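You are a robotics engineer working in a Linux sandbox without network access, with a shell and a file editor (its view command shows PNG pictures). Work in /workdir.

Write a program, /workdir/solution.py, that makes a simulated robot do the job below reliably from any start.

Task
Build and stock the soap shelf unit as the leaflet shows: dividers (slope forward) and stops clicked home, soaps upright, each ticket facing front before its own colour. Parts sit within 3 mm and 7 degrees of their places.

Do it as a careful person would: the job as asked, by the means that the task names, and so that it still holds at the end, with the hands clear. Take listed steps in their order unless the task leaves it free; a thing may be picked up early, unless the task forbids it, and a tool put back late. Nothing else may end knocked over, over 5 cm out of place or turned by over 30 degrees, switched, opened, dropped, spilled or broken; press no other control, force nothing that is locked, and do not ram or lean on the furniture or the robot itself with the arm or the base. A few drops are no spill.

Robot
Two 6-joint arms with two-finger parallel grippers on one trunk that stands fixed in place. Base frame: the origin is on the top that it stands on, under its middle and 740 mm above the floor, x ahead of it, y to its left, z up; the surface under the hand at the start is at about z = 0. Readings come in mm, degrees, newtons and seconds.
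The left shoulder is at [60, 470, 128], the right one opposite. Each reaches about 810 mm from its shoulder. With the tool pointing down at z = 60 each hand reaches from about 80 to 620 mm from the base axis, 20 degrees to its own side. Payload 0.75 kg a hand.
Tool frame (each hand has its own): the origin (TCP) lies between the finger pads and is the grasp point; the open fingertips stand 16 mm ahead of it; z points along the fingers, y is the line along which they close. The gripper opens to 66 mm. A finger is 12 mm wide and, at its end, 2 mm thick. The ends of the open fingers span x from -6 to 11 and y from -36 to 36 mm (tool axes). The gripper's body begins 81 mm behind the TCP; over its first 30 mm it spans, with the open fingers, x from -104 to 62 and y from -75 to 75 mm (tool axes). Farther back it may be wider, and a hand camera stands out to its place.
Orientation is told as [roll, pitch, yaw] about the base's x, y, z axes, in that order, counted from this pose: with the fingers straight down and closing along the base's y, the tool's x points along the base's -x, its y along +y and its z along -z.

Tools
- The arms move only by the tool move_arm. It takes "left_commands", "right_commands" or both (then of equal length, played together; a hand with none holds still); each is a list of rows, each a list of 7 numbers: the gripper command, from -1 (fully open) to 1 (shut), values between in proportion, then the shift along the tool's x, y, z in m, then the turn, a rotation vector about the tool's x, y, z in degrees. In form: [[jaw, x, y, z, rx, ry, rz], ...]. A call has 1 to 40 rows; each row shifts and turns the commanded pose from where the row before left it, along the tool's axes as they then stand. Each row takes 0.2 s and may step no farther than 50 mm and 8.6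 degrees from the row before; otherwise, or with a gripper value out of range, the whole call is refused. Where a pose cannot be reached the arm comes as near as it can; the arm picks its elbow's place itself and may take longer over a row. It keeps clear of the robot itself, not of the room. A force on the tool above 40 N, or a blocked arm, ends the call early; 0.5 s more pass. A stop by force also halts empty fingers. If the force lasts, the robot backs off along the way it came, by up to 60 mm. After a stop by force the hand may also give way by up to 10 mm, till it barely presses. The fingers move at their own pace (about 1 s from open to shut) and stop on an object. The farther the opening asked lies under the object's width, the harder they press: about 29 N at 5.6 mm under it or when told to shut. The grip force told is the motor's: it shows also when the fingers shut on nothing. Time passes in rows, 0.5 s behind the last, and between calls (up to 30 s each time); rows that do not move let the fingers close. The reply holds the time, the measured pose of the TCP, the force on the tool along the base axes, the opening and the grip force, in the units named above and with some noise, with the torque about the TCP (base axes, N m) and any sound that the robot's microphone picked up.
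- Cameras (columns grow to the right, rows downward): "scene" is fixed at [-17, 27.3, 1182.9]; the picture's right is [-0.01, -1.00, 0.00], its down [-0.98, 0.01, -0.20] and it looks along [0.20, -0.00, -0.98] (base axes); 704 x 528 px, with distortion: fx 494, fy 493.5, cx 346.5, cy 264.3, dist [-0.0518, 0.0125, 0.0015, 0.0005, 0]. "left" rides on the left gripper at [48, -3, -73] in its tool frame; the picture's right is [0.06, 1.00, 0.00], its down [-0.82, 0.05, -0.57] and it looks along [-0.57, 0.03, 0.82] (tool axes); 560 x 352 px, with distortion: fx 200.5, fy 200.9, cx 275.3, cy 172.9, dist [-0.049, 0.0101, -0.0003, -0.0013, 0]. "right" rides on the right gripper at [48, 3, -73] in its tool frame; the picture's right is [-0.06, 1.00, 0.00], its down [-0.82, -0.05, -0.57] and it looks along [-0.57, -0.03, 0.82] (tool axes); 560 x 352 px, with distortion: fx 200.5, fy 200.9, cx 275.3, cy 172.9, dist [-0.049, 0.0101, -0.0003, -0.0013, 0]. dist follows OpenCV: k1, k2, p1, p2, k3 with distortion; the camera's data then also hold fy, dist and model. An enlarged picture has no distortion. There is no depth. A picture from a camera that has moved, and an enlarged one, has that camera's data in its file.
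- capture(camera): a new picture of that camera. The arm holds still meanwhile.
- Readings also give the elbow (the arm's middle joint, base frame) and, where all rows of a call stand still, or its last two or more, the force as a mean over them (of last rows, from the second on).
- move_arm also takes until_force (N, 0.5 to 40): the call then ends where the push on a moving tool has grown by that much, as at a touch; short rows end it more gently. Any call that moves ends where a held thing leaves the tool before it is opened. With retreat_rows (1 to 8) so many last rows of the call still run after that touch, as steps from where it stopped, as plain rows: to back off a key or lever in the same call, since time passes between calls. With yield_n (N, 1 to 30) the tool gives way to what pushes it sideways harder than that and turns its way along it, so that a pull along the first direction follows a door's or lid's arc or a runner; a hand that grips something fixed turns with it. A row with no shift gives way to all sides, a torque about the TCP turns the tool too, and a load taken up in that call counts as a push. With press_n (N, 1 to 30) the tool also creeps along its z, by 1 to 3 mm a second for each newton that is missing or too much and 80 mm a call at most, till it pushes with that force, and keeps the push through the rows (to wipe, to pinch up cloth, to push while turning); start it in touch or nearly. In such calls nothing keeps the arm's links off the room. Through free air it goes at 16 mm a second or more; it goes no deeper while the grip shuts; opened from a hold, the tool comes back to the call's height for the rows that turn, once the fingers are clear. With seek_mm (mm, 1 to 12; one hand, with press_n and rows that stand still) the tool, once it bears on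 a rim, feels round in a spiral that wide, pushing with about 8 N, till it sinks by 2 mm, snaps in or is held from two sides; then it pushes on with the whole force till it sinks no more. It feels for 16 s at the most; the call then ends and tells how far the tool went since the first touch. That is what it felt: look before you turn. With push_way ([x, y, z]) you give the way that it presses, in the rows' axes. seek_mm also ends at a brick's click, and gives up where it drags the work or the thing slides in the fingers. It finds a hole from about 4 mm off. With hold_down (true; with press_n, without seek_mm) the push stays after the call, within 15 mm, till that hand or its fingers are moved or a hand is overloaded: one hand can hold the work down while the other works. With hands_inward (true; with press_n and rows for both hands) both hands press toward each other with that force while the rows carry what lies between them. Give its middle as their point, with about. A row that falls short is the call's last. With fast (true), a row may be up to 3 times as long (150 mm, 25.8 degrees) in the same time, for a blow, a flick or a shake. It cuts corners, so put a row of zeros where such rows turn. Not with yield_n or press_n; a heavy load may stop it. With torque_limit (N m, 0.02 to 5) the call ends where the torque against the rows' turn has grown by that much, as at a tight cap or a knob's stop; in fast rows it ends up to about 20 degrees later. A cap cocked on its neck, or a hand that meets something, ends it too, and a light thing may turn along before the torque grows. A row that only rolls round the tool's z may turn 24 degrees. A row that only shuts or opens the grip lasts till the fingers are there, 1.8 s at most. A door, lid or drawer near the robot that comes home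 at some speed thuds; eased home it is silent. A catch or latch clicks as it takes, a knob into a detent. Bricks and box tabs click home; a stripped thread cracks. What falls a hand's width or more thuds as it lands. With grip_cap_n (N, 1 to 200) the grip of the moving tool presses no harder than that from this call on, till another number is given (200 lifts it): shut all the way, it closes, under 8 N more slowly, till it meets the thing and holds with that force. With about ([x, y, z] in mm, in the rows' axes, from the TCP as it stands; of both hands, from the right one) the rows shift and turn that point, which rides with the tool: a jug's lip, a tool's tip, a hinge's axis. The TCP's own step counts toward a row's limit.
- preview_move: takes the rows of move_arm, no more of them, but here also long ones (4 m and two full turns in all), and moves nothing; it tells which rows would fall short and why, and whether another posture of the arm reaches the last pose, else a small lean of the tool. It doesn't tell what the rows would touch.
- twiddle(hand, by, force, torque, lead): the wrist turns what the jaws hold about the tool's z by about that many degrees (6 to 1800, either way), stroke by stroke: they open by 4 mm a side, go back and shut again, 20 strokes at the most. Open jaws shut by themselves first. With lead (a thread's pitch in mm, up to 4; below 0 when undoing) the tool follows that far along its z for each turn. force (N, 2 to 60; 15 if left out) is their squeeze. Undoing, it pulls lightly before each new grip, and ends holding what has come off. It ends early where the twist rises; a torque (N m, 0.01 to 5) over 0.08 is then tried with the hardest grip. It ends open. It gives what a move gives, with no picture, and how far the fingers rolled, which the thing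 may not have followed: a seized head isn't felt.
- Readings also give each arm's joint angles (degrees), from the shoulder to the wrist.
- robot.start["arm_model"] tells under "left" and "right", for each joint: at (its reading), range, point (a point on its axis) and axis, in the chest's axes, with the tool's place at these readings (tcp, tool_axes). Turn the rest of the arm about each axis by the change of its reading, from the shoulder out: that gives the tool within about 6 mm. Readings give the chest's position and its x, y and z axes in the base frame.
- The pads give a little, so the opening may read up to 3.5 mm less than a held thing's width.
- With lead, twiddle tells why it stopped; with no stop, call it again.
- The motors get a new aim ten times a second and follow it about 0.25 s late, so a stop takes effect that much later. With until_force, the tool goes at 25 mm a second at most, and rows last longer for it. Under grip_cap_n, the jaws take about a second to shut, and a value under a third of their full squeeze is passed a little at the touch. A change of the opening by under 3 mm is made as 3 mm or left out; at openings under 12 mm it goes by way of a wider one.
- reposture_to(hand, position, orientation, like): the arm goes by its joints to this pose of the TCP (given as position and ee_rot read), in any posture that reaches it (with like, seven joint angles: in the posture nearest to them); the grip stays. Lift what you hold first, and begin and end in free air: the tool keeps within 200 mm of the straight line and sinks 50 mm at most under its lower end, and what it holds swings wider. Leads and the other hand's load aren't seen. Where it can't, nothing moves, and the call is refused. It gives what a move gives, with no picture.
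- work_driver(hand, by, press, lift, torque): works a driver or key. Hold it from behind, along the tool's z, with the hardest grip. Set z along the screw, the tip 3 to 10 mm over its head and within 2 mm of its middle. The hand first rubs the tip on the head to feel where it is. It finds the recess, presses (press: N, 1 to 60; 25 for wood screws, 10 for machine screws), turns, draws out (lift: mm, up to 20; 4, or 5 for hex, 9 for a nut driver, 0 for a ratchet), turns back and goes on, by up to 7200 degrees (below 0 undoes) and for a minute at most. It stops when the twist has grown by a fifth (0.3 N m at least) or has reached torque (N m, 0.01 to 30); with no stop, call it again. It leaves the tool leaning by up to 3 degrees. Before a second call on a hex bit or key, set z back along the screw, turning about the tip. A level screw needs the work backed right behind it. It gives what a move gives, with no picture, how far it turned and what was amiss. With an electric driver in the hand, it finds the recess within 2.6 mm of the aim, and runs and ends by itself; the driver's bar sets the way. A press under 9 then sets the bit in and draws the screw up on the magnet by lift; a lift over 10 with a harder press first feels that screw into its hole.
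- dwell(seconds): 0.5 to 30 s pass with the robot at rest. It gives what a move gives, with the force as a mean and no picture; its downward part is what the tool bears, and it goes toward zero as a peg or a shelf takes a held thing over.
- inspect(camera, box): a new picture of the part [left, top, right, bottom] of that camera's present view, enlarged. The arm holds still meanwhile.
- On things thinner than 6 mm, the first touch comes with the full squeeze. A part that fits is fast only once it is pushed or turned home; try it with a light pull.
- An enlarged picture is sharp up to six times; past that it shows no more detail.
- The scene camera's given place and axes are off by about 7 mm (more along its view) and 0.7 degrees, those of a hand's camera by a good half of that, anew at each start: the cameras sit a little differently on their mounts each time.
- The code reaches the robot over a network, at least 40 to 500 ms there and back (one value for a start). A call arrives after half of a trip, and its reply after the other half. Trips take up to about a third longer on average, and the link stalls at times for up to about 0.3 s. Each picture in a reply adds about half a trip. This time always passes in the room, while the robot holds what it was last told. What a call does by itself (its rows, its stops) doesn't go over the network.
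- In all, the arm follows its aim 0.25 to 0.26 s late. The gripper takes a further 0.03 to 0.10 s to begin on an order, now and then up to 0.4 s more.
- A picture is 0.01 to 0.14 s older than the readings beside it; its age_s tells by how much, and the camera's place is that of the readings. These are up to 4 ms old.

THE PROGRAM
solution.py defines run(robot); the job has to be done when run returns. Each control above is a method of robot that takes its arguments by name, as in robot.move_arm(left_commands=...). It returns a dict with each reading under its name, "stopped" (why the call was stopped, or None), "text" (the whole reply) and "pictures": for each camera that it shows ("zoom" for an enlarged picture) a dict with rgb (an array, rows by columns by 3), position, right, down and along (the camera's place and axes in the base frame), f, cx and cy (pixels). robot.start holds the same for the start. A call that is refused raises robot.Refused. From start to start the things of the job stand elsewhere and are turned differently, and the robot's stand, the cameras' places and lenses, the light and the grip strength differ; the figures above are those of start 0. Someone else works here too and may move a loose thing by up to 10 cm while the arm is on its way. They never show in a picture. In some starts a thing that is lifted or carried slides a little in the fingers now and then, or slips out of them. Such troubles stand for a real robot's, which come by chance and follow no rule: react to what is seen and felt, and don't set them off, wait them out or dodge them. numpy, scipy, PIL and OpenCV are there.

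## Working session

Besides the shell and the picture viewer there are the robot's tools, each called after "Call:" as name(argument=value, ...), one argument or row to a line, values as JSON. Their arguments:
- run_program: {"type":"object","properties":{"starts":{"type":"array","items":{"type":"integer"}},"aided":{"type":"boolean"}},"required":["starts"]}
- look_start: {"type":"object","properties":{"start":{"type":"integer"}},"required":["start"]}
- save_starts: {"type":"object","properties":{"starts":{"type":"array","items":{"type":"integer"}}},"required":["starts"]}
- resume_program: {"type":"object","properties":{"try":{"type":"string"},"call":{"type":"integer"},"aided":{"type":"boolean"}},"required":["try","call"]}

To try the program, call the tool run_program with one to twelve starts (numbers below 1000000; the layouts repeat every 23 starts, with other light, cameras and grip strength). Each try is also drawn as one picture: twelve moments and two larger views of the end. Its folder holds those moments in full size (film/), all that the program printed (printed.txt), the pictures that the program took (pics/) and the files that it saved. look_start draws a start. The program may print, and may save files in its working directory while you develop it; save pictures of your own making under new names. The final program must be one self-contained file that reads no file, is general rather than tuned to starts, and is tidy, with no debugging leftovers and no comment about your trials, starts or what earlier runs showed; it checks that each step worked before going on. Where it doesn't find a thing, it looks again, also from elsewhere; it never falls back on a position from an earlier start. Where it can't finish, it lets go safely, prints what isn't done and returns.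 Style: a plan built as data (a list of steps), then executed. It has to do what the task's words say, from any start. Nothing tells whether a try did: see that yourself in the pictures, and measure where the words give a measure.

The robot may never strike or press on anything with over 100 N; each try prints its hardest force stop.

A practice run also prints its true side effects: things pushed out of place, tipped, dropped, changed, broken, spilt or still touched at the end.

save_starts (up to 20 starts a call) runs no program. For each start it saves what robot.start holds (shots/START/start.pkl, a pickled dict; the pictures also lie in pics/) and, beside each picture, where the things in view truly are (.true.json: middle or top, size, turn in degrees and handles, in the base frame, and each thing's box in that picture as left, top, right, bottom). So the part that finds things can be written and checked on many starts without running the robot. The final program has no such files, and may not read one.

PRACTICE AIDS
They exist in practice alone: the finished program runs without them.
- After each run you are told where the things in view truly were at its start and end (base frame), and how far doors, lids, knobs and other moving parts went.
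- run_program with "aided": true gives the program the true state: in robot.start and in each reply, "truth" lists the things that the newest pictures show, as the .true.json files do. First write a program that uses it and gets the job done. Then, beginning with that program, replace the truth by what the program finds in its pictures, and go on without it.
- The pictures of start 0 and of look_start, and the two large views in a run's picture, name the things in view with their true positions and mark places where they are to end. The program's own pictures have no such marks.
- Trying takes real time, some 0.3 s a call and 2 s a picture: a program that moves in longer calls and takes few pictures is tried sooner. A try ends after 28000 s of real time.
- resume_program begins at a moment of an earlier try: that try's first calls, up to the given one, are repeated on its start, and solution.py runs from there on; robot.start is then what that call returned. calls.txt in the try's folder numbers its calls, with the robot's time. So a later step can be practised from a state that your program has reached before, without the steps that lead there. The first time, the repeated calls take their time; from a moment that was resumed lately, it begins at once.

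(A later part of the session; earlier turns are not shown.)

```bash
cd /workdir && cat src/e_survey.py src/f_finding.py src/g_arm.py
```

```text
# ---------------------------------------------------------------- calibration of arms and cameras

SIDES = ("left", "right")


def tool_reading(reply, side):
    rotation = Rotation.from_euler("xyz", reply[side + "_ee_rot"], degrees=True).as_matrix()
    return frame(reply[side + "_position"], rotation @ DOWN)


def gravity_torques(shoulder, q):
    """Rough load on each joint from the arm's own weight, in N m."""
    tool, points, axes = chain(shoulder, q)
    masses = ((1, (points[1] + points[2]) / 2, 0.8), (2, 0.6 * points[2] + 0.4 * points[3], 0.8),
              (5, points[4] + 70 * tool[:3, 2], 1.0))
    torques = np.zeros(6)
    for last, centre, kilograms in masses:
        lever = (centre - points) / 1000
        torques[:last + 1] += (9.81 * kilograms * (axes[:, 1] * lever[:, 0] - axes[:, 0] * lever[:, 1]))[:last + 1]
    return torques


class Survey:
    """Joint offsets, camera mounts and fixture frames, estimated together from all fits so far."""

    ARM_SPREAD = [1.5, 1.5, 1.5, 4, 3, 3] + [1e-3, 0.1, 0.15, 0.3, 0.3, 1e-3] + [3, 3, 4, 0.4, 0.4, 0.4]
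    UNMODELLED = spread(0.3, 0.1)
    FIRST = {"left": 0, "right": 18, "scene": 36, "base": 42, "rack": 45}

    def __init__(self, start):
        chest = np.array(start["chest position"], float)
        self.shoulders = {side: chest + start["arm_model"][side]["point"][1] for side in SIDES}
        self.mounts = {side: inverse(tool_reading(start, side)) @ Picture(start["pictures"][side]).pose for side in SIDES}
        self.doubt = np.diag(np.square(2 * self.ARM_SPREAD + [6, 6, 9, 0.6, 0.6, 0.6] + 6 * [1]))
        self.values = np.zeros(len(self.doubt))
        self.fixtures = set()
        self.fold()

    def fold(self):
        """Let the estimate as it stands replace the sightings behind it."""
        self.anchor, self.firmness, self.sightings = self.values.copy(), np.linalg.inv(self.doubt), []

    def loosen(self, name, shift, angle):
        """Allow for a fixture having moved."""
        own = self.FIRST[name] + np.arange(3)
        self.doubt[own, own] += np.square([shift, shift, angle])
        self.fold()

    def set_fixture(self, name, pose):
        self.fixtures.add(name)
        self.values[self.FIRST[name]:][:3] = pose[0, 3], pose[1, 3], yaw_of(pose)
        self.loosen(name, 25.0, 4.0)

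    def state(self):
        return self.values.copy(), self.doubt.copy(), set(self.fixtures)

    def restore(self, state):
        self.values, self.doubt, self.fixtures = state
        self.fold()

    def fixture(self, name):
        return flat(*self.values[self.FIRST[name]:][:3])

    def true_joints(self, side, q):
        own = self.values[self.FIRST[side]:]
        return q + own[:6] + own[6:12] * gravity_torques(self.shoulders[side], q)

    def tool(self, side, q):
        """Where the tool truly is when the joints read q."""
        return chain(self.shoulders[side], self.true_joints(side, q))[0]

    def joints(self, side, tool):
        """The joint readings at which the tool truly is at this frame."""
        true = joints_for(self.shoulders[side], tool)
        return 2 * true - self.true_joints(side, true)

    def mount(self, side):
        first = self.FIRST[side]
        return self.mounts[side] @ twist(self.values[first + 12:first + 18])

    def stance(self, camera, picture):
        """What the readings say of a picture's camera: its frame, or its arm's joints and their loads."""
        if camera == "scene":
            return picture.pose
        q = joints_for(self.shoulders[camera], picture.pose @ inverse(self.mounts[camera]))
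        return q, gravity_torques(self.shoulders[camera], q)

    def viewpoint(self, camera, stance):
        """A camera's true frame, and how each estimated value moves it."""
        first, slopes = self.FIRST[camera], np.zeros((6, len(self.values)))
        if camera == "scene":
            pose = stance @ twist(self.values[first:first + 6])
            slopes[:, first:first + 6] = adjoint(pose)
            return pose, slopes
        q, load = stance
        own = self.values[first:]
        tool, points, axes = chain(self.shoulders[camera], q + own[:6] + own[6:12] * load)
        pose = tool @ self.mount(camera)
        screws = np.vstack([np.radians(np.cross(points, axes)).T, axes.T])
        slopes[:, first:first + 18] = np.hstack([screws, screws * load, adjoint(pose)])
        return pose, slopes

    def camera(self, camera, picture):
        return self.viewpoint(camera, self.stance(camera, picture))[0]

    def expected(self, camera, stance, name):
        """The frame of a fixture (or of the fingers) in the camera, and its slopes."""
        if name == "fingers":
            first, slopes = self.FIRST[camera], np.zeros((6, len(self.values)))
            slopes[:, first + 12:first + 18] = -adjoint(self.mount(camera))
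            return inverse(self.mount(camera)), slopes
        pose, slopes = self.viewpoint(camera, stance)
        standing, first = self.fixture(name), self.FIRST[name]
        slopes = -adjoint(inverse(standing)) @ slopes
        slopes[:2, first:first + 2], slopes[5, first + 2] = standing[:2, :2].T, 1
        return inverse(pose) @ standing, slopes

    def predict(self, camera, picture, name):
        """The frame in the camera at which to look for a fixture (or the fingers), and its doubt."""
        pose, slopes = self.expected(camera, self.stance(camera, picture), name)
        return pose, slopes @ self.doubt @ slopes.T + self.UNMODELLED

    def add(self, camera, picture, name, fit):
        if len(self.sightings) >= 20:
            self.fold()
        floor = spread(0.15, 0.2) if name == "fingers" else self.UNMODELLED
        weight = np.linalg.solve(np.eye(6) + fit.information @ floor / 2, fit.information / 2)
        self.sightings.append((camera, self.stance(camera, picture), name, inverse(fit.pose), weight))
        self.solve(robust=False)
        self.solve(robust=True)

    def solve(self, robust):
        matrix, pull = self.firmness.copy(), self.firmness @ (self.anchor - self.values)
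        for camera, stance, name, seen, weight in self.sightings:
            pose, slopes = self.expected(camera, stance, name)
            miss = untwist(seen @ pose)
            if robust:
                weight = weight / (1 + miss @ weight @ miss / 30)
            matrix += slopes.T @ weight @ slopes
            pull -= slopes.T @ weight @ miss
        self.doubt = np.linalg.inv(matrix)
        self.values = self.values + self.doubt @ pull
# ---------------------------------------------------------------- finding things roughly

BENCH = Grid((-40, -640), (640, 560), 2.0)

# A soap stands, lies on its face or lies on its side.
RESTS = [[flat(0, 0, yaw, z) @ frame(rotation=lie) for yaw in range(0, yaws, 10)]
         for lie, z, yaws in ((np.eye(3), 0, 180), (turn(1, 90), 13.5, 360), (turn(0, 90), 27, 360))]


def contrast_pattern(inside, around):
    return inside / inside.sum() - around / around.sum()


def slot_pattern(x, y):
    slots = np.any([(abs(x - a) < w + 0.5) & (abs(y - b) < n + 0.5) for a, b, w, n in BASE.slots], 0)
    return contrast_pattern(slots, (abs(x) < 70) & (abs(y) < 110) & ~slots)


def board_pattern(x, y):
    (x0, y0), (x1, y1) = RACK.corners.min(0)[:2], RACK.corners.max(0)[:2]
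    outside = np.maximum(np.maximum(x0 - x, x - x1), np.maximum(y0 - y, y - y1))
    return contrast_pattern((outside < 0) & (outside > -25), (outside > 0) & (outside < 20))


def find_base(picture, camera, grid, yaws, within=np.inf, screens=()):
    """Score and frame of the base's pattern of dark slots."""
    light, covered = from_above(picture, camera, grid, DECK, picture.tones[..., 0])
    rays = unit(apply(inverse(camera), grid.points(DECK))).reshape(-1, 3)
    covered &= np.isinf(cast(rays, screens)[0]).reshape(covered.shape)
    light = np.log(np.where(covered, light, np.median(light))).astype(np.float32)
    dark = np.clip(cv2.morphologyEx(light, cv2.MORPH_BLACKHAT, np.ones((7, 7))), 0, 0.6)
    return best_match(dark * covered, grid, slot_pattern, yaws, 135, within)


def find_rack(picture, camera):
    """Score and frame of a wooden board of the rack's size."""
    grid = Grid(BENCH.low, BENCH.high, 4.0)
    wood, covered = from_above(picture, camera, grid, RACK_TOP, picture.likeness["wood"])
    return best_match(wood * covered, grid, board_pattern, np.arange(-30, 31, 2), 300)


def outline(picture, pose, solid):
    """Corner pixels of a convex body's outline; pose is its frame in the camera."""
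    return cv2.convexHull(picture.project(apply(pose, solid.corners)).astype(np.float32))[:, 0]


def filled(polygon, size):
    mask = np.zeros(size[::-1], np.uint8)
    return cv2.fillConvexPoly(mask, np.round(polygon * 16).astype(np.int32), 1, shift=4).astype(np.float32)


def point_at(picture, camera, pixel, z):
    """The point at height z that a pixel shows."""
    ray = camera[:3, :3] @ picture.rays(pixel)
    return camera[:3, 3] + ray * (z - camera[2, 3]) / min(ray[2], -1e-3)


def match_soap(picture, camera, image, pixel, shape, rests):
    """Gain, fill and frame of the rest, near a pixel, in which a soap's coloured part covers most of an image."""
    best = (-np.inf, 0.0, None)
    for rest in rests:
        middle = apply(rest, shape.middle)
        pose = inverse(camera) @ shifted(rest, point_at(picture, camera, pixel, middle[2]) - middle)
        polygon = outline(picture, pose, shape.solids[0])
        corner, size = np.floor(polygon.min(0)), np.ceil(np.ptp(polygon, axis=0)).astype(int) + 2
        if size.max() > picture.size.max():
            continue
        pattern, room = filled(polygon - corner, size), int(size.max() * 0.4)
        for band in shape.solids[1:]:
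            if band.corners[0, 0] * inverse(pose)[0, 3] > band.corners[0, 0] ** 2:
                pattern *= 1 - filled(outline(picture, pose, band) - corner, size)
        window = cv2.warpAffine(2 * image - 1, np.c_[np.eye(2), room - corner], tuple(size + 2 * room), borderValue=-0.3)
        _, gain, _, spot = cv2.minMaxLoc(cv2.matchTemplate(window, pattern, cv2.TM_CCORR))
        if gain > best[0]:
            place = point_at(picture, camera, pixel + np.subtract(spot, room), middle[2])
            best = (gain, (gain / max(pattern.sum(), 1) + 1) / 2, shifted(rest, place - middle))
    return best


def soap_middle(picture, camera, image, pixel, shape):
    """Climb from a pixel to the middle of the best soap-sized patch thereabouts."""
    for _ in range(4):
        _, _, pose = match_soap(picture, camera, image, pixel, shape, RESTS[0][::3] + RESTS[1][:18:3])
        last, pixel = pixel, pixel if pose is None else picture.project(apply(inverse(camera) @ pose, shape.middle))
        if np.linalg.norm(pixel - last) < 4:
            break
    return pixel


def soap_patches(picture, camera, image, shape):
    """For each patch of a colour that a soap would fill, its best frame in each way of resting."""
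    image, untried, found = image.copy(), image.copy(), []
    for _ in range(10):
        _, strength, _, spot = cv2.minMaxLoc(cv2.blur(untried, (9, 9)))
        if strength < 0.55:
            break
        cv2.circle(untried, spot, 8, 0, -1)
        pixel = soap_middle(picture, camera, image, np.array(spot, float), shape)
        matches = [match for rests in RESTS if (match := match_soap(picture, camera, image, pixel, shape, rests))[2] is not None]
        if not matches:
            continue
        _, fill, pose = max(matches, key=lambda match: match[0])
        polygon = outline(picture, inverse(camera) @ pose, shape.solids[0])
        inside, near, far = (filled(polygon.mean(0) + (polygon - polygon.mean(0)) * k, picture.size) for k in (1, 1.2, 1.6))
        untried *= 1 - near
        if fill > 0.62 and np.sum(image * (far - near)) < 0.4 * np.sum(far - near):
            found.append([pose for _, _, pose in matches])
            image *= 1 - inside
    return found
# ---------------------------------------------------------------- moving one arm

WIDEST = 66.0
UP = np.array([0.0, 0.0, 1.0])


class Trouble(Exception):
    """Something did not come out as planned."""


def tool_at(position, yaw=0.0, tilt=0.0):
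    """A tool frame pointing down; a tilt leans the wrist toward the hand camera's side."""
    return frame(position, turn(2, yaw) @ turn(1, -tilt) @ DOWN)


def raised(t, height):
    return shifted(t, height * UP)


class Arm:
    """One arm, led ahead of its wanted joint angles by as much as friction holds each joint back."""

    # Each joint's lead in degrees: for its way, for its way times its load, for its load, and a constant.
    LEADS = np.array([[0.14, 0, 0, 0], [0.6, 0.05, -0.15, -0.25], [0.42, 0, -0.08, 0],
                      [0.15, 0, -0.55, 0], [0.2, 0.05, -0.5, 0], [0.23, 0, 0, 0]])
    LEAD_SPREAD = np.array([[0.03, 0, 0, 0.03], [0.12, 0.02, 0.03, 0.15], [0.07, 0.01, 0.03, 0.15],
                            [0.03, 0.05, 0.15, 0.04], [0.04, 0.08, 0.15, 0.05], [0.04, 0, 0, 0.04]])
    LEAD_DRIFT = np.array([0.02, 0.06, 0.06, 0.02, 0.04, 0.02])
    SCATTER = np.array([0.1, 0.17, 0.17, 0.12, 0.15, 0.15])
    STIFFNESS = np.array([0.75, 4.2, 5.8, 1.3, 1.3, 0.18])
    CHOICES = [np.flatnonzero([number >> joint & 1 for joint in range(6)]) for number in range(1, 64)]
    LONGEST = 598.0

    def __init__(self, robot, survey, side):
        self.robot, self.survey, self.side = robot, survey, side
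        self.shoulder = survey.shoulders[side]
        self.outward = 1 if side == "left" else -1
        self.parking = joints_for(self.shoulder, tool_at((300, 520 * self.outward, 260), 10 * self.outward))
        self.read(robot.start)
        self.aim, self.opening = self.q.copy(), WIDEST
        self.leads, self.lead_doubt = self.LEADS.copy(), np.array([np.diag(row ** 2) for row in self.LEAD_SPREAD])
        self.load = self.grip = None
        self.parked = self.aim_known = self.clicked = False

    def read(self, reply):
        self.reply = reply
        self.width = reply[self.side + "_gripper_width"]
        self.q = joints_for(self.shoulder, tool_reading(reply, self.side))

    @property
    def tool(self):
        return self.survey.tool(self.side, self.q)

    @property
    def point(self):
        """The point of the tool that matters: the foot of what it holds, or else the pads."""
        return PINCH if self.load is None else self.load.pose[:3, 3]

    def bodies(self, q):
        """The hand and the forearm, in the room, when the joints read q."""
        q = self.survey.true_joints(self.side, q)
        tool, points, _ = chain(self.shoulder, q)
        return moved(tool, hand(self.width)) + [(FOREARM_BODY, frame(points[2], turn(2, q[0]) @ turn(1, q[1] + q[2])))]

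    def span(self, tool):
        return np.linalg.norm(tool[:3, 3] - HAND * tool[:3, 2] - self.shoulder)

    def joints(self, tool):
        """Joint readings for a tool frame, leaned as far as the arm's length and the joints' ends ask."""
        pivot = frame(apply(tool, self.point))
        axis = unit(np.cross(pivot[:3, 3] - self.shoulder, UP))
        low, high, leaned = 0.0, 70.0, tool
        for _ in range(12 if self.span(tool) > self.LONGEST else 0):
            lean = (low + high) / 2
            leaned = pivot @ twist(np.r_[0, 0, 0, lean * axis]) @ inverse(pivot) @ tool
            low, high = (lean, high) if self.span(leaned) > self.LONGEST else (low, lean)
        return np.clip(self.survey.joints(self.side, leaned), JOINT_LOW + 3, JOINT_HIGH - 3)

    def lead_terms(self, q, way):
        load, way = gravity_torques(self.shoulder, q), np.broadcast_to(way, 6)
        return np.stack([way, way * np.abs(load), load, np.ones(6)], 1)

    def led(self, q, way):
        """The command under which the joints arrive at q, each moving its way (-1 to 1)."""
        return q + np.sum(self.leads * self.lead_terms(q, way), 1)

    def learn_leads(self, q, way):
        """Improve the leads from how far the joints came to rest off q."""
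        self.lead_doubt[:, 3, 3] += self.LEAD_DRIFT ** 2
        for joint, terms in enumerate(self.lead_terms(q, way)):
            if way[joint]:
                doubt = self.lead_doubt[joint]
                gain = doubt @ terms / (terms @ doubt @ terms + 0.2 ** 2)
                self.leads[joint] += gain * np.clip(q[joint] - self.q[joint], -0.7, 0.7)
                doubt -= np.outer(gain, terms @ doubt)

    def line(self, tools, step, start=None):
        """Joint angles along the straight ways through some tool frames."""
        path, start = [], self.tool if start is None else start
        for tool in tools:
            count = int(np.linalg.norm(tool[:3, 3] - start[:3, 3]) / step) + 1
            path += [self.joints(between(start, tool, (i + 1) / count)) for i in range(count)]
            start = tool
        return path

    def rows(self, aims):
        """The rows that take the command through these joint angles."""
        rows, last = [], self.aim
        for aim in aims:
            for count in itertools.count(1):
                tools = [chain(self.shoulder, last + (aim - last) * i / count)[0] for i in range(count + 1)]
                steps = np.array([untwist(inverse(a) @ b) for a, b in zip(tools, tools[1:])])
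                if np.linalg.norm(steps[:, :3], axis=1).max() < 40 and np.linalg.norm(steps[:, 3:], axis=1).max() < 8.4:
                    break
            jaw = 1 - 2 * self.opening / WIDEST
            rows += [[jaw, *(step[:3] / 1000).tolist(), *step[3:].tolist()] for step in steps]
            last = aim
        return rows

    def command(self, aims, **options):
        """Send the command through these joint angles; False if the robot cut the move short."""
        rows, self.parked = self.rows(aims), False
        for first in range(0, len(rows), 40):
            try:
                self.read(self.robot.move_arm(**{self.side + "_commands": rows[first:first + 40]}, **options))
            except self.robot.Refused as refusal:
                self.aim, self.aim_known = self.q.copy(), False
                raise Trouble(f"a move was refused: {refusal}") from refusal
            heard = str(self.reply.get("heard", ""))
            self.clicked = "snap" in heard or (self.clicked and "pop" not in heard)
            if self.reply["stopped"] or "out of reach" in self.reply["text"]:
                self.aim, self.aim_known = self.q.copy(), False
                self.lead_doubt[:, 3, 3] += (5 * self.LEAD_DRIFT) ** 2
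                return False
        self.aim = aims[-1]
        return True

    def follow(self, path, free=True):
        """Move through joint angles. In free air, learn the leads from where the joints come to rest."""
        aims, last, way = [], self.q, np.zeros(6)
        for q in path:
            moving = np.abs(q - last) > 0.02
            turned = np.where(moving, np.sign(q - last), way)
            if np.any((turned != way)[1:3]):
                aims.append(self.led(last, 0.8 * turned + 0.2 * way))
            last, way = q, turned
            aims.append(self.led(q, way))
        if not self.command(aims + aims[-1:] * (2 if np.abs(last - self.q).max() > 12 else 0)):
            raise Trouble(f"the {self.side} arm was stopped: {self.reply['stopped'] or 'out of reach'}")
        if free:
            self.learn_leads(last, way)

    def go(self, *tools, step=10.0, free=True):
        self.follow(self.line(tools, step), free)

    def miss(self, tool):
        """Shift of the point and turn, in the robot's axes, still wanting to a tool frame."""
        now = self.tool
        turned = Rotation.from_matrix(tool[:3, :3] @ now[:3, :3].T).as_rotvec(degrees=True)
        return np.r_[apply(tool, self.point) - apply(now, self.point), turned]

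    def slopes(self):
        """Shift of the point and turn of the tool for a degree of each joint."""
        tool, points, axes = chain(self.shoulder, self.survey.true_joints(self.side, self.q))
        return np.vstack([np.radians(np.cross(axes, apply(tool, self.point) - points)).T, axes.T])

    def correction(self, tool, slack):
        """The small move of as few joints as pays, toward a tool frame."""
        slopes, miss, best = self.slopes() / slack[:, None], self.miss(tool) / slack, (np.inf, None)
        for joints in self.CHOICES:
            step = np.zeros(6)
            step[joints] = np.linalg.lstsq(slopes[:, joints], miss, rcond=None)[0]
            cost = np.sum((slopes @ step - miss) ** 2) + np.sum((slopes[:, joints] * self.SCATTER[joints]) ** 2)
            if cost < best[0]:
                best = (cost, step)
        return self.q + best[1]

    def settle(self, tool, slack, free=True):
        """Correct until the tool is at a frame, within a slack for each shift and turn that grows with each try."""
        slack = np.array(slack, float)
        for attempt in range(10):
            if np.all(np.abs(self.miss(tool)) < slack * (1 + 0.15 * attempt)):
                break
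            self.follow([self.correction(tool, slack)], free)

    def push(self, newtons):
        """Bear straight down on what the point rests on."""
        torques = -newtons * np.degrees(self.slopes()[2]) / 1000
        self.command([self.led(self.q, np.clip(torques, -1, 1)) + torques / self.STIFFNESS] * 2)

    def rest(self):
        """Take the lead out of the command, so that the arm stays where it is without pressing."""
        self.command([self.led(self.q, 0)])

    def set_jaw(self, opening, **options):
        """Work the fingers until they stand still."""
        self.opening = float(np.clip(opening, 0, WIDEST))
        for _ in range(4):
            width = self.width
            self.command([self.aim] * 2, **options)
            if abs(self.width - width) < 0.4 or abs(self.width - opening) < 0.6:
                break

    def pin_aim(self):
        """Rows are steps from a command that is not told, so give the command once outright."""
        tool = chain(self.shoulder, self.aim)[0]
        angles = Rotation.from_matrix(tool[:3, :3] @ DOWN).as_euler("xyz", degrees=True)
        with contextlib.suppress(self.robot.Refused):
            self.read(self.robot.reposture_to(hand=self.side, position=tool[:3, 3].tolist(), orientation=angles.tolist()))
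            self.leads[:, 3] = self.LEADS[:, 3]
        self.aim_known = True

    def park(self):
        """Draw the hand up and in, then swing it out to its own side."""
        if not self.parked:
            lift = self.line([raised(self.tool, max(0.0, 150 - apply(self.tool, self.point)[2]))], 25)
            self.follow(lift + [np.r_[lift[-1][0], self.parking[1:5], lift[-1][5]], self.parking], self.aim_known)
            self.parked = True
        if not self.aim_known:
            self.pin_aim()

    @contextlib.contextmanager
    def visit(self, q):
        """Leave the parking place for a moment, and go back the same way."""
        self.follow([q])
        yield
        self.follow([self.parking])
        self.parked = True
```

```bash
cd /workdir && cat src/h_room.py
```

```text
# ---------------------------------------------------------------- what stands where

@dataclass(eq=False)
class Part:
    """A part with its holder (a fixture, a hand or the table) and its frame in the holder's."""
    shape: Shape
    holder: str
    pose: np.ndarray
    home: bool = False

    @property
    def upright(self):
        return self.pose[2, 2] > 0.9

    def is_near(self, pose):
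        """Whether a frame in the holder's has its middle about where the part's is, and rests in the same way."""
        middles = apply(self.pose, self.shape.middle) - apply(pose, self.shape.middle)
        return np.linalg.norm(middles) < 12 and abs(self.pose[2, :3] @ pose[2, :3]) > 0.9


FIXTURES = {"base": BASE, "rack": RACK}
HOLDERS = ("base", "rack", "table")
HERE = np.eye(4)
BACKDROP = (block((-900, 900), (-900, 900), (300, 350), "table", edges=False), HERE)


def racked_parts():
    rows = [(DIVIDER, x, 0.0) for x in RACK_DIVIDER_XS]
    rows += [(shape, x, y) for shape, x in ((FRONT_STOP, RACK_FRONT_STOP_X), (BACK_STOP, RACK_BACK_STOP_X)) for y in LANES]
    rows += [(TICKETS[colour], 0.0, y) for colour, y in zip(("orange", "green", "pink"), LANES)]
    return [Part(shape, "rack", flat(x, y, 0, RACK_FLOOR)) for shape, x, y in rows]


def keep_outs(base, rack):
    """Room left to the other kit beside the rack, the leaflet behind the base, the camera's pole and the arms' feet."""
    def space(xs, ys, zs):
        return block(xs, ys, zs, "table", spacing=1e3)

    foot = max(190.0, apply(inverse(base) @ rack, RACK.corners)[:, 0].max() + 15)
    leaflet = wedge("table", (90, (foot + 54, foot + 250), (-230, 230)), (260, (foot + 156, foot + 250), (-230, 230)), spacing=1e3)
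    return [(space((-50, 330), (112, 250), (0, 94)), rack), (space((-50, 330), (138, 700), (0, 122)), rack), (leaflet, base),
            (space((-25, 25), (-25, 25), (0, 1200)), HERE), (space((-45, 45), (-45, 45), (0, 25)), HERE)] + [
            (space((-100, 115), (y - 55, y + 55), (0, 160)), HERE) for y in (-470, 470)]


class Room:
    """The robot's picture of the bench, kept up to date from its cameras."""

    def __init__(self, robot):
        self.robot = robot
        self.survey = Survey(robot.start)
        self.arms = {side: Arm(robot, self.survey, side) for side in SIDES}
        self.parts = racked_parts()
        self.surroundings = []

    def partner(self, arm):
        return next(other for other in self.arms.values() if other is not arm)

    def frame_of(self, holder):
        if holder in self.arms:
            return self.arms[holder].tool
        return self.survey.fixture(holder) if holder in FIXTURES else HERE

    def pose_of(self, part):
        return self.frame_of(part.holder) @ part.pose

    def occupant(self, holder, pose):
        return next((part for part in self.parts if part.holder == holder and distance(part.pose, pose) < 12), None)

    def spares(self, shape):
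        """The parts of a shape that stand somewhere and are not yet home."""
        return [part for part in self.parts if part.shape is shape and part.holder in HOLDERS and not part.home]

    def lose(self, part):
        """Forget where a part is."""
        if part.holder in self.arms:
            self.arms[part.holder].load = None
        self.parts.remove(part)

    def bodies_on(self, holder, without=None):
        """A holder's own body and its parts, in the holder's frame."""
        own = [(FIXTURES[holder], HERE)] if holder in FIXTURES else []
        return own + [body for part in self.parts if part.holder == holder and part is not without
                      for body in placed(part.shape, part.pose)]

    def bodies(self, holders=HOLDERS, without=None):
        return [body for holder in holders if holder in self.survey.fixtures or holder not in FIXTURES
                for body in moved(self.frame_of(holder), self.bodies_on(holder, without))]

    def obstacles(self, without=None):
        return Obstacles([(TABLE, HERE)] + self.bodies(without=without) + self.surroundings)

    def hand_screens(self, camera, without=None):
        """A hand's fingers and what they hold, and the other arm unless it is parked, in that hand's camera."""
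        if camera not in self.arms:
            return []
        arm = self.arms[camera]
        bodies = fingers(arm.width) + self.bodies_on(camera, without)
        if not (other := self.partner(arm)).parked:
            bodies += moved(inverse(arm.tool), other.bodies(other.q) + self.bodies([other.side], without))
        return moved(inverse(self.survey.mount(camera)), bodies)

    def capture(self, camera):
        picture = Picture(self.robot.capture(camera=camera)["pictures"][camera])
        if camera in self.arms:
            self.arms[camera].q = self.survey.stance(camera, picture)[0]
        return picture

    def zoom(self, camera, picture, points, margin=6):
        """An enlarged picture of the points (camera's frame) of a wide one."""
        pixels = picture.project(points)
        low = np.clip(pixels.min(0) - margin, 0, picture.size - 24)
        high = np.clip(pixels.max(0) + margin, low + 24, picture.size)
        return Picture(self.robot.inspect(camera=camera, box=[int(v) for v in (*low, *high)])["pictures"]["zoom"])

    def zoom_on(self, camera, wide, solid, pose, margin):
        return self.zoom(camera, wide, apply(inverse(self.survey.camera(camera, wide)) @ pose, solid.corners), margin)

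    def fit_fixture(self, camera, picture, name, near=None):
        """Fit a fixture with its parts, beginning where it is expected or at a frame in the room."""
        guess, doubt = self.survey.predict(camera, picture, name)
        others = self.bodies([holder for holder in HOLDERS if holder != name])
        scenery = [(TABLE, HERE)] + moved(inverse(self.frame_of(name)), others)
        start = None if near is None else inverse(self.survey.camera(camera, picture)) @ near
        return fit_edges(picture, guess, 4 * doubt, self.bodies_on(name), scenery, self.hand_screens(camera),
                         reaches_for(picture, guess, doubt), start)

    def fit_part(self, camera, picture, part, doubt, pose=None):
        """Fit one part, expected at a frame in the room; the fit's frame is given in the room, too."""
        pose, view = self.pose_of(part) if pose is None else pose, self.survey.camera(camera, picture)
        scenery = moved(inverse(self.pose_of(part)), [(TABLE, HERE)] + self.bodies(without=part))
        guess = inverse(view) @ pose
        fit = fit_edges(picture, guess, doubt, placed(part.shape, HERE), scenery, self.hand_screens(camera, part))
        return replace(fit, pose=view @ fit.pose)

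    def fit_resting(self, camera, picture, part, pose, shift, rise=1.2, lean=0.15):
        """Fit a part that may have shifted and turned on what it rests on, from a frame in the room."""
        level = inverse(pose) @ frame(apply(pose, part.shape.middle))
        return self.fit_part(camera, picture, part, carried(spread((shift, shift, rise), (lean, lean, shift)), level), pose)

    def agreements(self, camera, picture, part, poses):
        """How well a coloured part, at each of some frames in the room, accounts for its colour thereabouts (0 to 1)."""
        seen, colour = inverse(self.survey.camera(camera, picture)), part.shape.material
        corners = picture.project(np.vstack([apply(seen @ pose, part.shape.solids[0].corners) for pose in poses]))
        margin = 0.2 * np.ptp(corners, axis=0).max()
        low, high = np.maximum(corners.min(0) - margin, 0), np.minimum(corners.max(0) + margin, picture.size - 1)
        pixels = np.stack(np.meshgrid(*np.linspace(low, high, 48 if len(poses) == 1 else 80).T), -1).reshape(-1, 2)
        rays, like = unit(picture.rays(pixels)), picture.sample(pixels, picture.likeness[colour])
        other, beyond = cast(rays, moved(seen, self.bodies(without=part)) + self.hand_screens(camera, part))
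        plain = ~np.isin(beyond // 2 * 2, [TONE_INDEX[name] for name in (colour, "wood", "unsure")])
        due, scores = np.maximum(like, 1 - 0.7 * picture.sample(pixels, picture.glare)), []
        for pose in poses:
            own, tones = cast(rays, placed(part.shape, seen @ pose))
            inside = (own < other) & (tones // 2 == TONE_INDEX[colour] // 2)
            outside = ~inside & ((own < other) | plain)
            scores.append(np.sum(like * inside) / (np.sum(due * inside + like * outside) + 20))
        return np.array(scores) * np.all(high > low)

    def agreement(self, camera, picture, part, pose):
        return self.agreements(camera, picture, part, [pose])[0]

    def shows(self, camera, picture, part, fit):
        """Whether a part's fit is good enough to say that it is there."""
        return fit.share > 0.4 and (part.shape.kind != "soap" or fit.share + self.agreement(camera, picture, part, fit.pose) > 1)

    def fit_held(self, side, picture, held):
        """Fit the soap in a hand, with its frames given in the tool. It has slid only if that fits plainly better."""
        arm, mount = self.arms[side], self.survey.mount(side)
        part, view, up = arm.load, self.survey.camera(side, picture), arm.tool[2, :3]
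        pinch = inverse(held) @ frame(PINCH, turn(1, math.degrees(math.atan2(up[0], up[2]))))
        scenery = moved(inverse(view @ inverse(mount) @ held), [(TABLE, HERE)] + self.bodies())

        def fit_within(guess, doubt):
            return fit_edges(picture, guess, carried(doubt, pinch), placed(part.shape, HERE), scenery, self.hand_screens(side, part))

        pose = fit_within(inverse(mount) @ held, spread((0.05, 0.7, 0.05), (0.3, 0.05, 0.6))).pose
        kept, slid = (fit_within(pose, spread((1.5, 0.15, 4.0), (0.1, 2.5, 0.1)) * scale) for scale in (0.03, 1))
        fit = slid if slid.proof > max(kept.proof + 0.2, 0.55) else kept
        return replace(fit, pose=mount @ fit.pose)

    def find_held(self, side, picture):
        """The frame in the tool at which a picture shows the soap in a hand. If it is not about where it was,
        it is sought by its colour among the ways in which it has room to have slid and swivelled."""
        arm = self.arms[side]
        part, tool = arm.load, arm.tool

        def judged(guess):
            fit = self.fit_held(side, picture, guess)
            return fit.proof / 2 + self.agreement(side, picture, part, tool @ fit.pose), fit.pose

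        score, held = judged(part.pose)
        if score > 1.1:
            return held
        along, across, pinched = held[:3, 2], np.cross(held[:3, 2], (0, 1, 0)), apply(inverse(held), PINCH)[2]
        ways = [(shift, 0) for shift in range(-20, 21, 4) if shift] + [(0, angle) for angle in range(-72, 73, 6)]
        guesses = [swivelled(shifted(held, (pinched - z) * along + shift * across), angle)
                   for z in np.arange(14, part.shape.height + 7, 4) for shift, angle in ways]
        ranks, obstacles = np.argsort(-self.agreements(side, picture, part, [tool @ guess for guess in guesses])), self.obstacles()
        likeliest = (guesses[rank] for rank in ranks if obstacles.clearance(placed(part.shape, tool @ guesses[rank]), 0) > -8)
        return max([(score + 0.15, held), *map(judged, itertools.islice(likeliest, 8))], key=lambda scored: scored[0])[1]

    def find_across(self, side, part, name):
        """The frame in the tool at which the other hand sees a held plate, against a fixture that both hands see.
        Such a view is rough, so only a plain slide or swivel counts."""
        fixture, wide = self.look(part.holder, name)[0], self.capture(side)
        corners = [apply(self.frame_of(name), FIXTURES[name].corners), apply(self.pose_of(part), part.shape.solids[0].corners)]
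        picture = self.zoom(side, wide, apply(inverse(self.survey.camera(side, wide)), np.vstack(corners)))
        ground = self.fit_fixture(side, picture, name)
        if ground.share < 0.33:
            return part.pose
        self.survey.add(side, picture, name, ground)
        tool = self.survey.camera(side, picture) @ ground.pose @ inverse(fixture) @ self.frame_of(part.holder)
        pinch = inverse(part.pose) @ frame(PINCH)

        def fit_within(slide, swivel, angle):
            doubt = carried(spread((slide, 0.5, slide), (0.3, swivel, 0.3)), pinch)
            return self.fit_part(side, picture, part, doubt, tool @ swivelled(part.pose, angle))

        kept = fit_within(0.8, 1.5, 0)
        fit = max([kept] + [fit_within(4, 3, angle) for angle in (0, -12, 12, -24, 24)], key=lambda fit: fit.proof + 0.15 * (fit is kept))
        x, _, z, _, angle, _ = untwist(inverse(tool @ frame(PINCH)) @ fit.pose @ pinch)
        plain = fit.proof > 0.5 and (math.hypot(x, z) > 2.5 or abs(angle) > 4.5)
        return shifted(swivelled(part.pose, angle), (x, 0, z)) if plain else part.pose

    def fit_fingers(self, side, wide):
        """Learn how the camera sits on the hand from the fingertips."""
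        model, mount = fingers(self.arms[side].width, FINGER_SEEN), self.survey.mount(side)
        tips = np.concatenate([apply(pose, solid.corners[solid.corners[:, 2] > 0]) for solid, pose in model])
        picture = self.zoom(side, wide, apply(inverse(mount), tips), 40)
        guess, doubt = self.survey.predict(side, picture, "fingers")
        fits = [fit_edges(picture, guess, doubt, model, [BACKDROP], [], (24, 16, 10, 6, 4, 3, 2, 2), guess @ frame((x, y, 0)))
                for x, y in ((0, 0), (4, 0), (-4, 0), (0, 4), (0, -4))]
        fit = max(fits, key=lambda fit: fit.seen)
        if fit.share > 0.6:
            self.survey.add(side, picture, "fingers", fit)
        return fit

    def look(self, side, name):
        """The frame of a fixture (or the table) as this hand's camera sees it now, and the picture."""
        picture = self.capture(side)
        if name not in FIXTURES:
            return HERE, picture
        fit = self.fit_fixture(side, picture, name)
        if fit.share < 0.33:
            raise Trouble(f"the {name} is not where it was")
        self.survey.add(side, picture, name, fit)
        return self.survey.camera(side, picture) @ fit.pose, picture

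    def first_look(self, side):
        """Find the base in the picture of a hand camera that is still far off; its lanes look alike."""
        picture = self.capture(side)
        self.fit_fingers(side, picture)
        base = self.survey.fixture("base")
        _, match = find_base(picture, inverse(base) @ self.survey.camera(side, picture), Grid((-140, -180), (140, 180), 2),
                             np.arange(-12, 13, 2), 70, self.hand_screens(side))
        fits = [self.fit_fixture(side, picture, "base", base @ match @ flat(0, y)) for y in LANES]
        fit = max(fits, key=lambda fit: fit.share * fit.seen ** 0.25)
        if fit.share < 0.55:
            raise Trouble(f"the {side} hand's camera does not find the base")
        self.survey.add(side, picture, "base", fit)

    def confirm_fixture(self, camera, wide, name, pose=None):
        """Whether a closer look shows a fixture where it is thought to be, or else about at a new frame."""
        state = self.survey.state()
        if pose is None:
            self.survey.loosen(name, 2.0, 0.5)
        else:
            self.survey.set_fixture(name, pose)
        picture = self.zoom_on(camera, wide, FIXTURES[name], self.frame_of(name), 14)
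        fit = self.fit_fixture(camera, picture, name)
        if fit.share > 0.4:
            self.survey.add(camera, picture, name, fit)
        else:
            self.survey.restore(state)
        return fit.share > 0.4

    def find_fixture(self, camera, name):
        """Whether a new picture shows a fixture: where it was, where its pattern is, or not far from where it was."""
        wide, known = self.capture(camera), name in self.survey.fixtures
        view = self.survey.camera(camera, wide)
        if not (known and self.confirm_fixture(camera, wide, name)):
            _, pose = (find_base(wide, view, BENCH, np.arange(-20, 21, 2), screens=self.hand_screens(camera))
                       if name == "base" else find_rack(wide, view))
            if not any(self.confirm_fixture(camera, wide, name, each) for each in [pose] + known * [self.frame_of(name)]):
                return False
        if self.survey.fixtures == set(FIXTURES):
            self.surroundings = keep_outs(self.frame_of("base"), self.frame_of("rack"))
        return True

    def open_table(self, camera, picture):
        """The pixels in which loose things can be on the table."""
        view, (width, height) = self.survey.camera(camera, picture), picture.size
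        rays = picture.rays(np.dstack(np.meshgrid(np.arange(0.0, width, 4), np.arange(0.0, height, 4)))) @ view[:3, :3].T
        points = view[:3, 3] + rays * ((40 - view[2, 3]) / np.minimum(rays[..., 2:], -1e-3))
        free = (np.abs(points[..., 0] - 260) < 340) & (points[..., 1] > -680)
        free &= apply(inverse(self.frame_of("rack")), points)[..., 1] < 100
        free = cv2.resize(free.astype(np.float32), (width, height))
        for solid, pose in self.bodies((*FIXTURES, *SIDES)):
            if apply(inverse(view) @ pose, solid.corners)[:, 2].min() > 20:
                free *= 1 - filled(outline(picture, inverse(view) @ pose, solid), picture.size)
        return free

    def soap_among(self, camera, wide, shape, guesses):
        """The soap that a closer look shows at one of some frames, if any. One that stands is likelier."""
        picture, best = self.zoom_on(camera, wide, shape.solids[0], guesses[0], 50) if camera == "scene" else wide, (0.9, None)
        for guess in guesses:
            part = Part(shape, "table", guess)
            fit = self.fit_resting(camera, picture, part, guess, 8, rise=3)
            part.pose = slid_on_level(guess, fit.pose, shape.middle)
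            score = self.agreement(camera, picture, part, fit.pose) + fit.share / 2 + 0.05 * part.upright
            best = max(best, (score, part), key=lambda scored: scored[0])
        return best[1]

    def find_soaps(self, camera):
        """Bring the soaps on the table up to date from a new picture."""
        wide = self.capture(camera)
        view, free = self.survey.camera(camera, wide), self.open_table(camera, wide)
        for colour, shape in SOAPS.items():
            unseen, new = [part for part in self.parts if part.shape is shape and part.holder == "table"], []
            for guesses in soap_patches(wide, view, wide.likeness[colour] * free, shape):
                same = [part for part in unseen if any(map(part.is_near, guesses))]
                if same:
                    unseen.remove(same[0])
                else:
                    new.append(self.soap_among(camera, wide, shape, guesses))
            for part in filter(None, new):
                if sum(other.shape is shape for other in self.parts) >= 2 and unseen:
                    self.parts.remove(unseen.pop(int(np.argmin([distance(part.pose, other.pose) for other in unseen]))))
                self.parts.append(part)
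```

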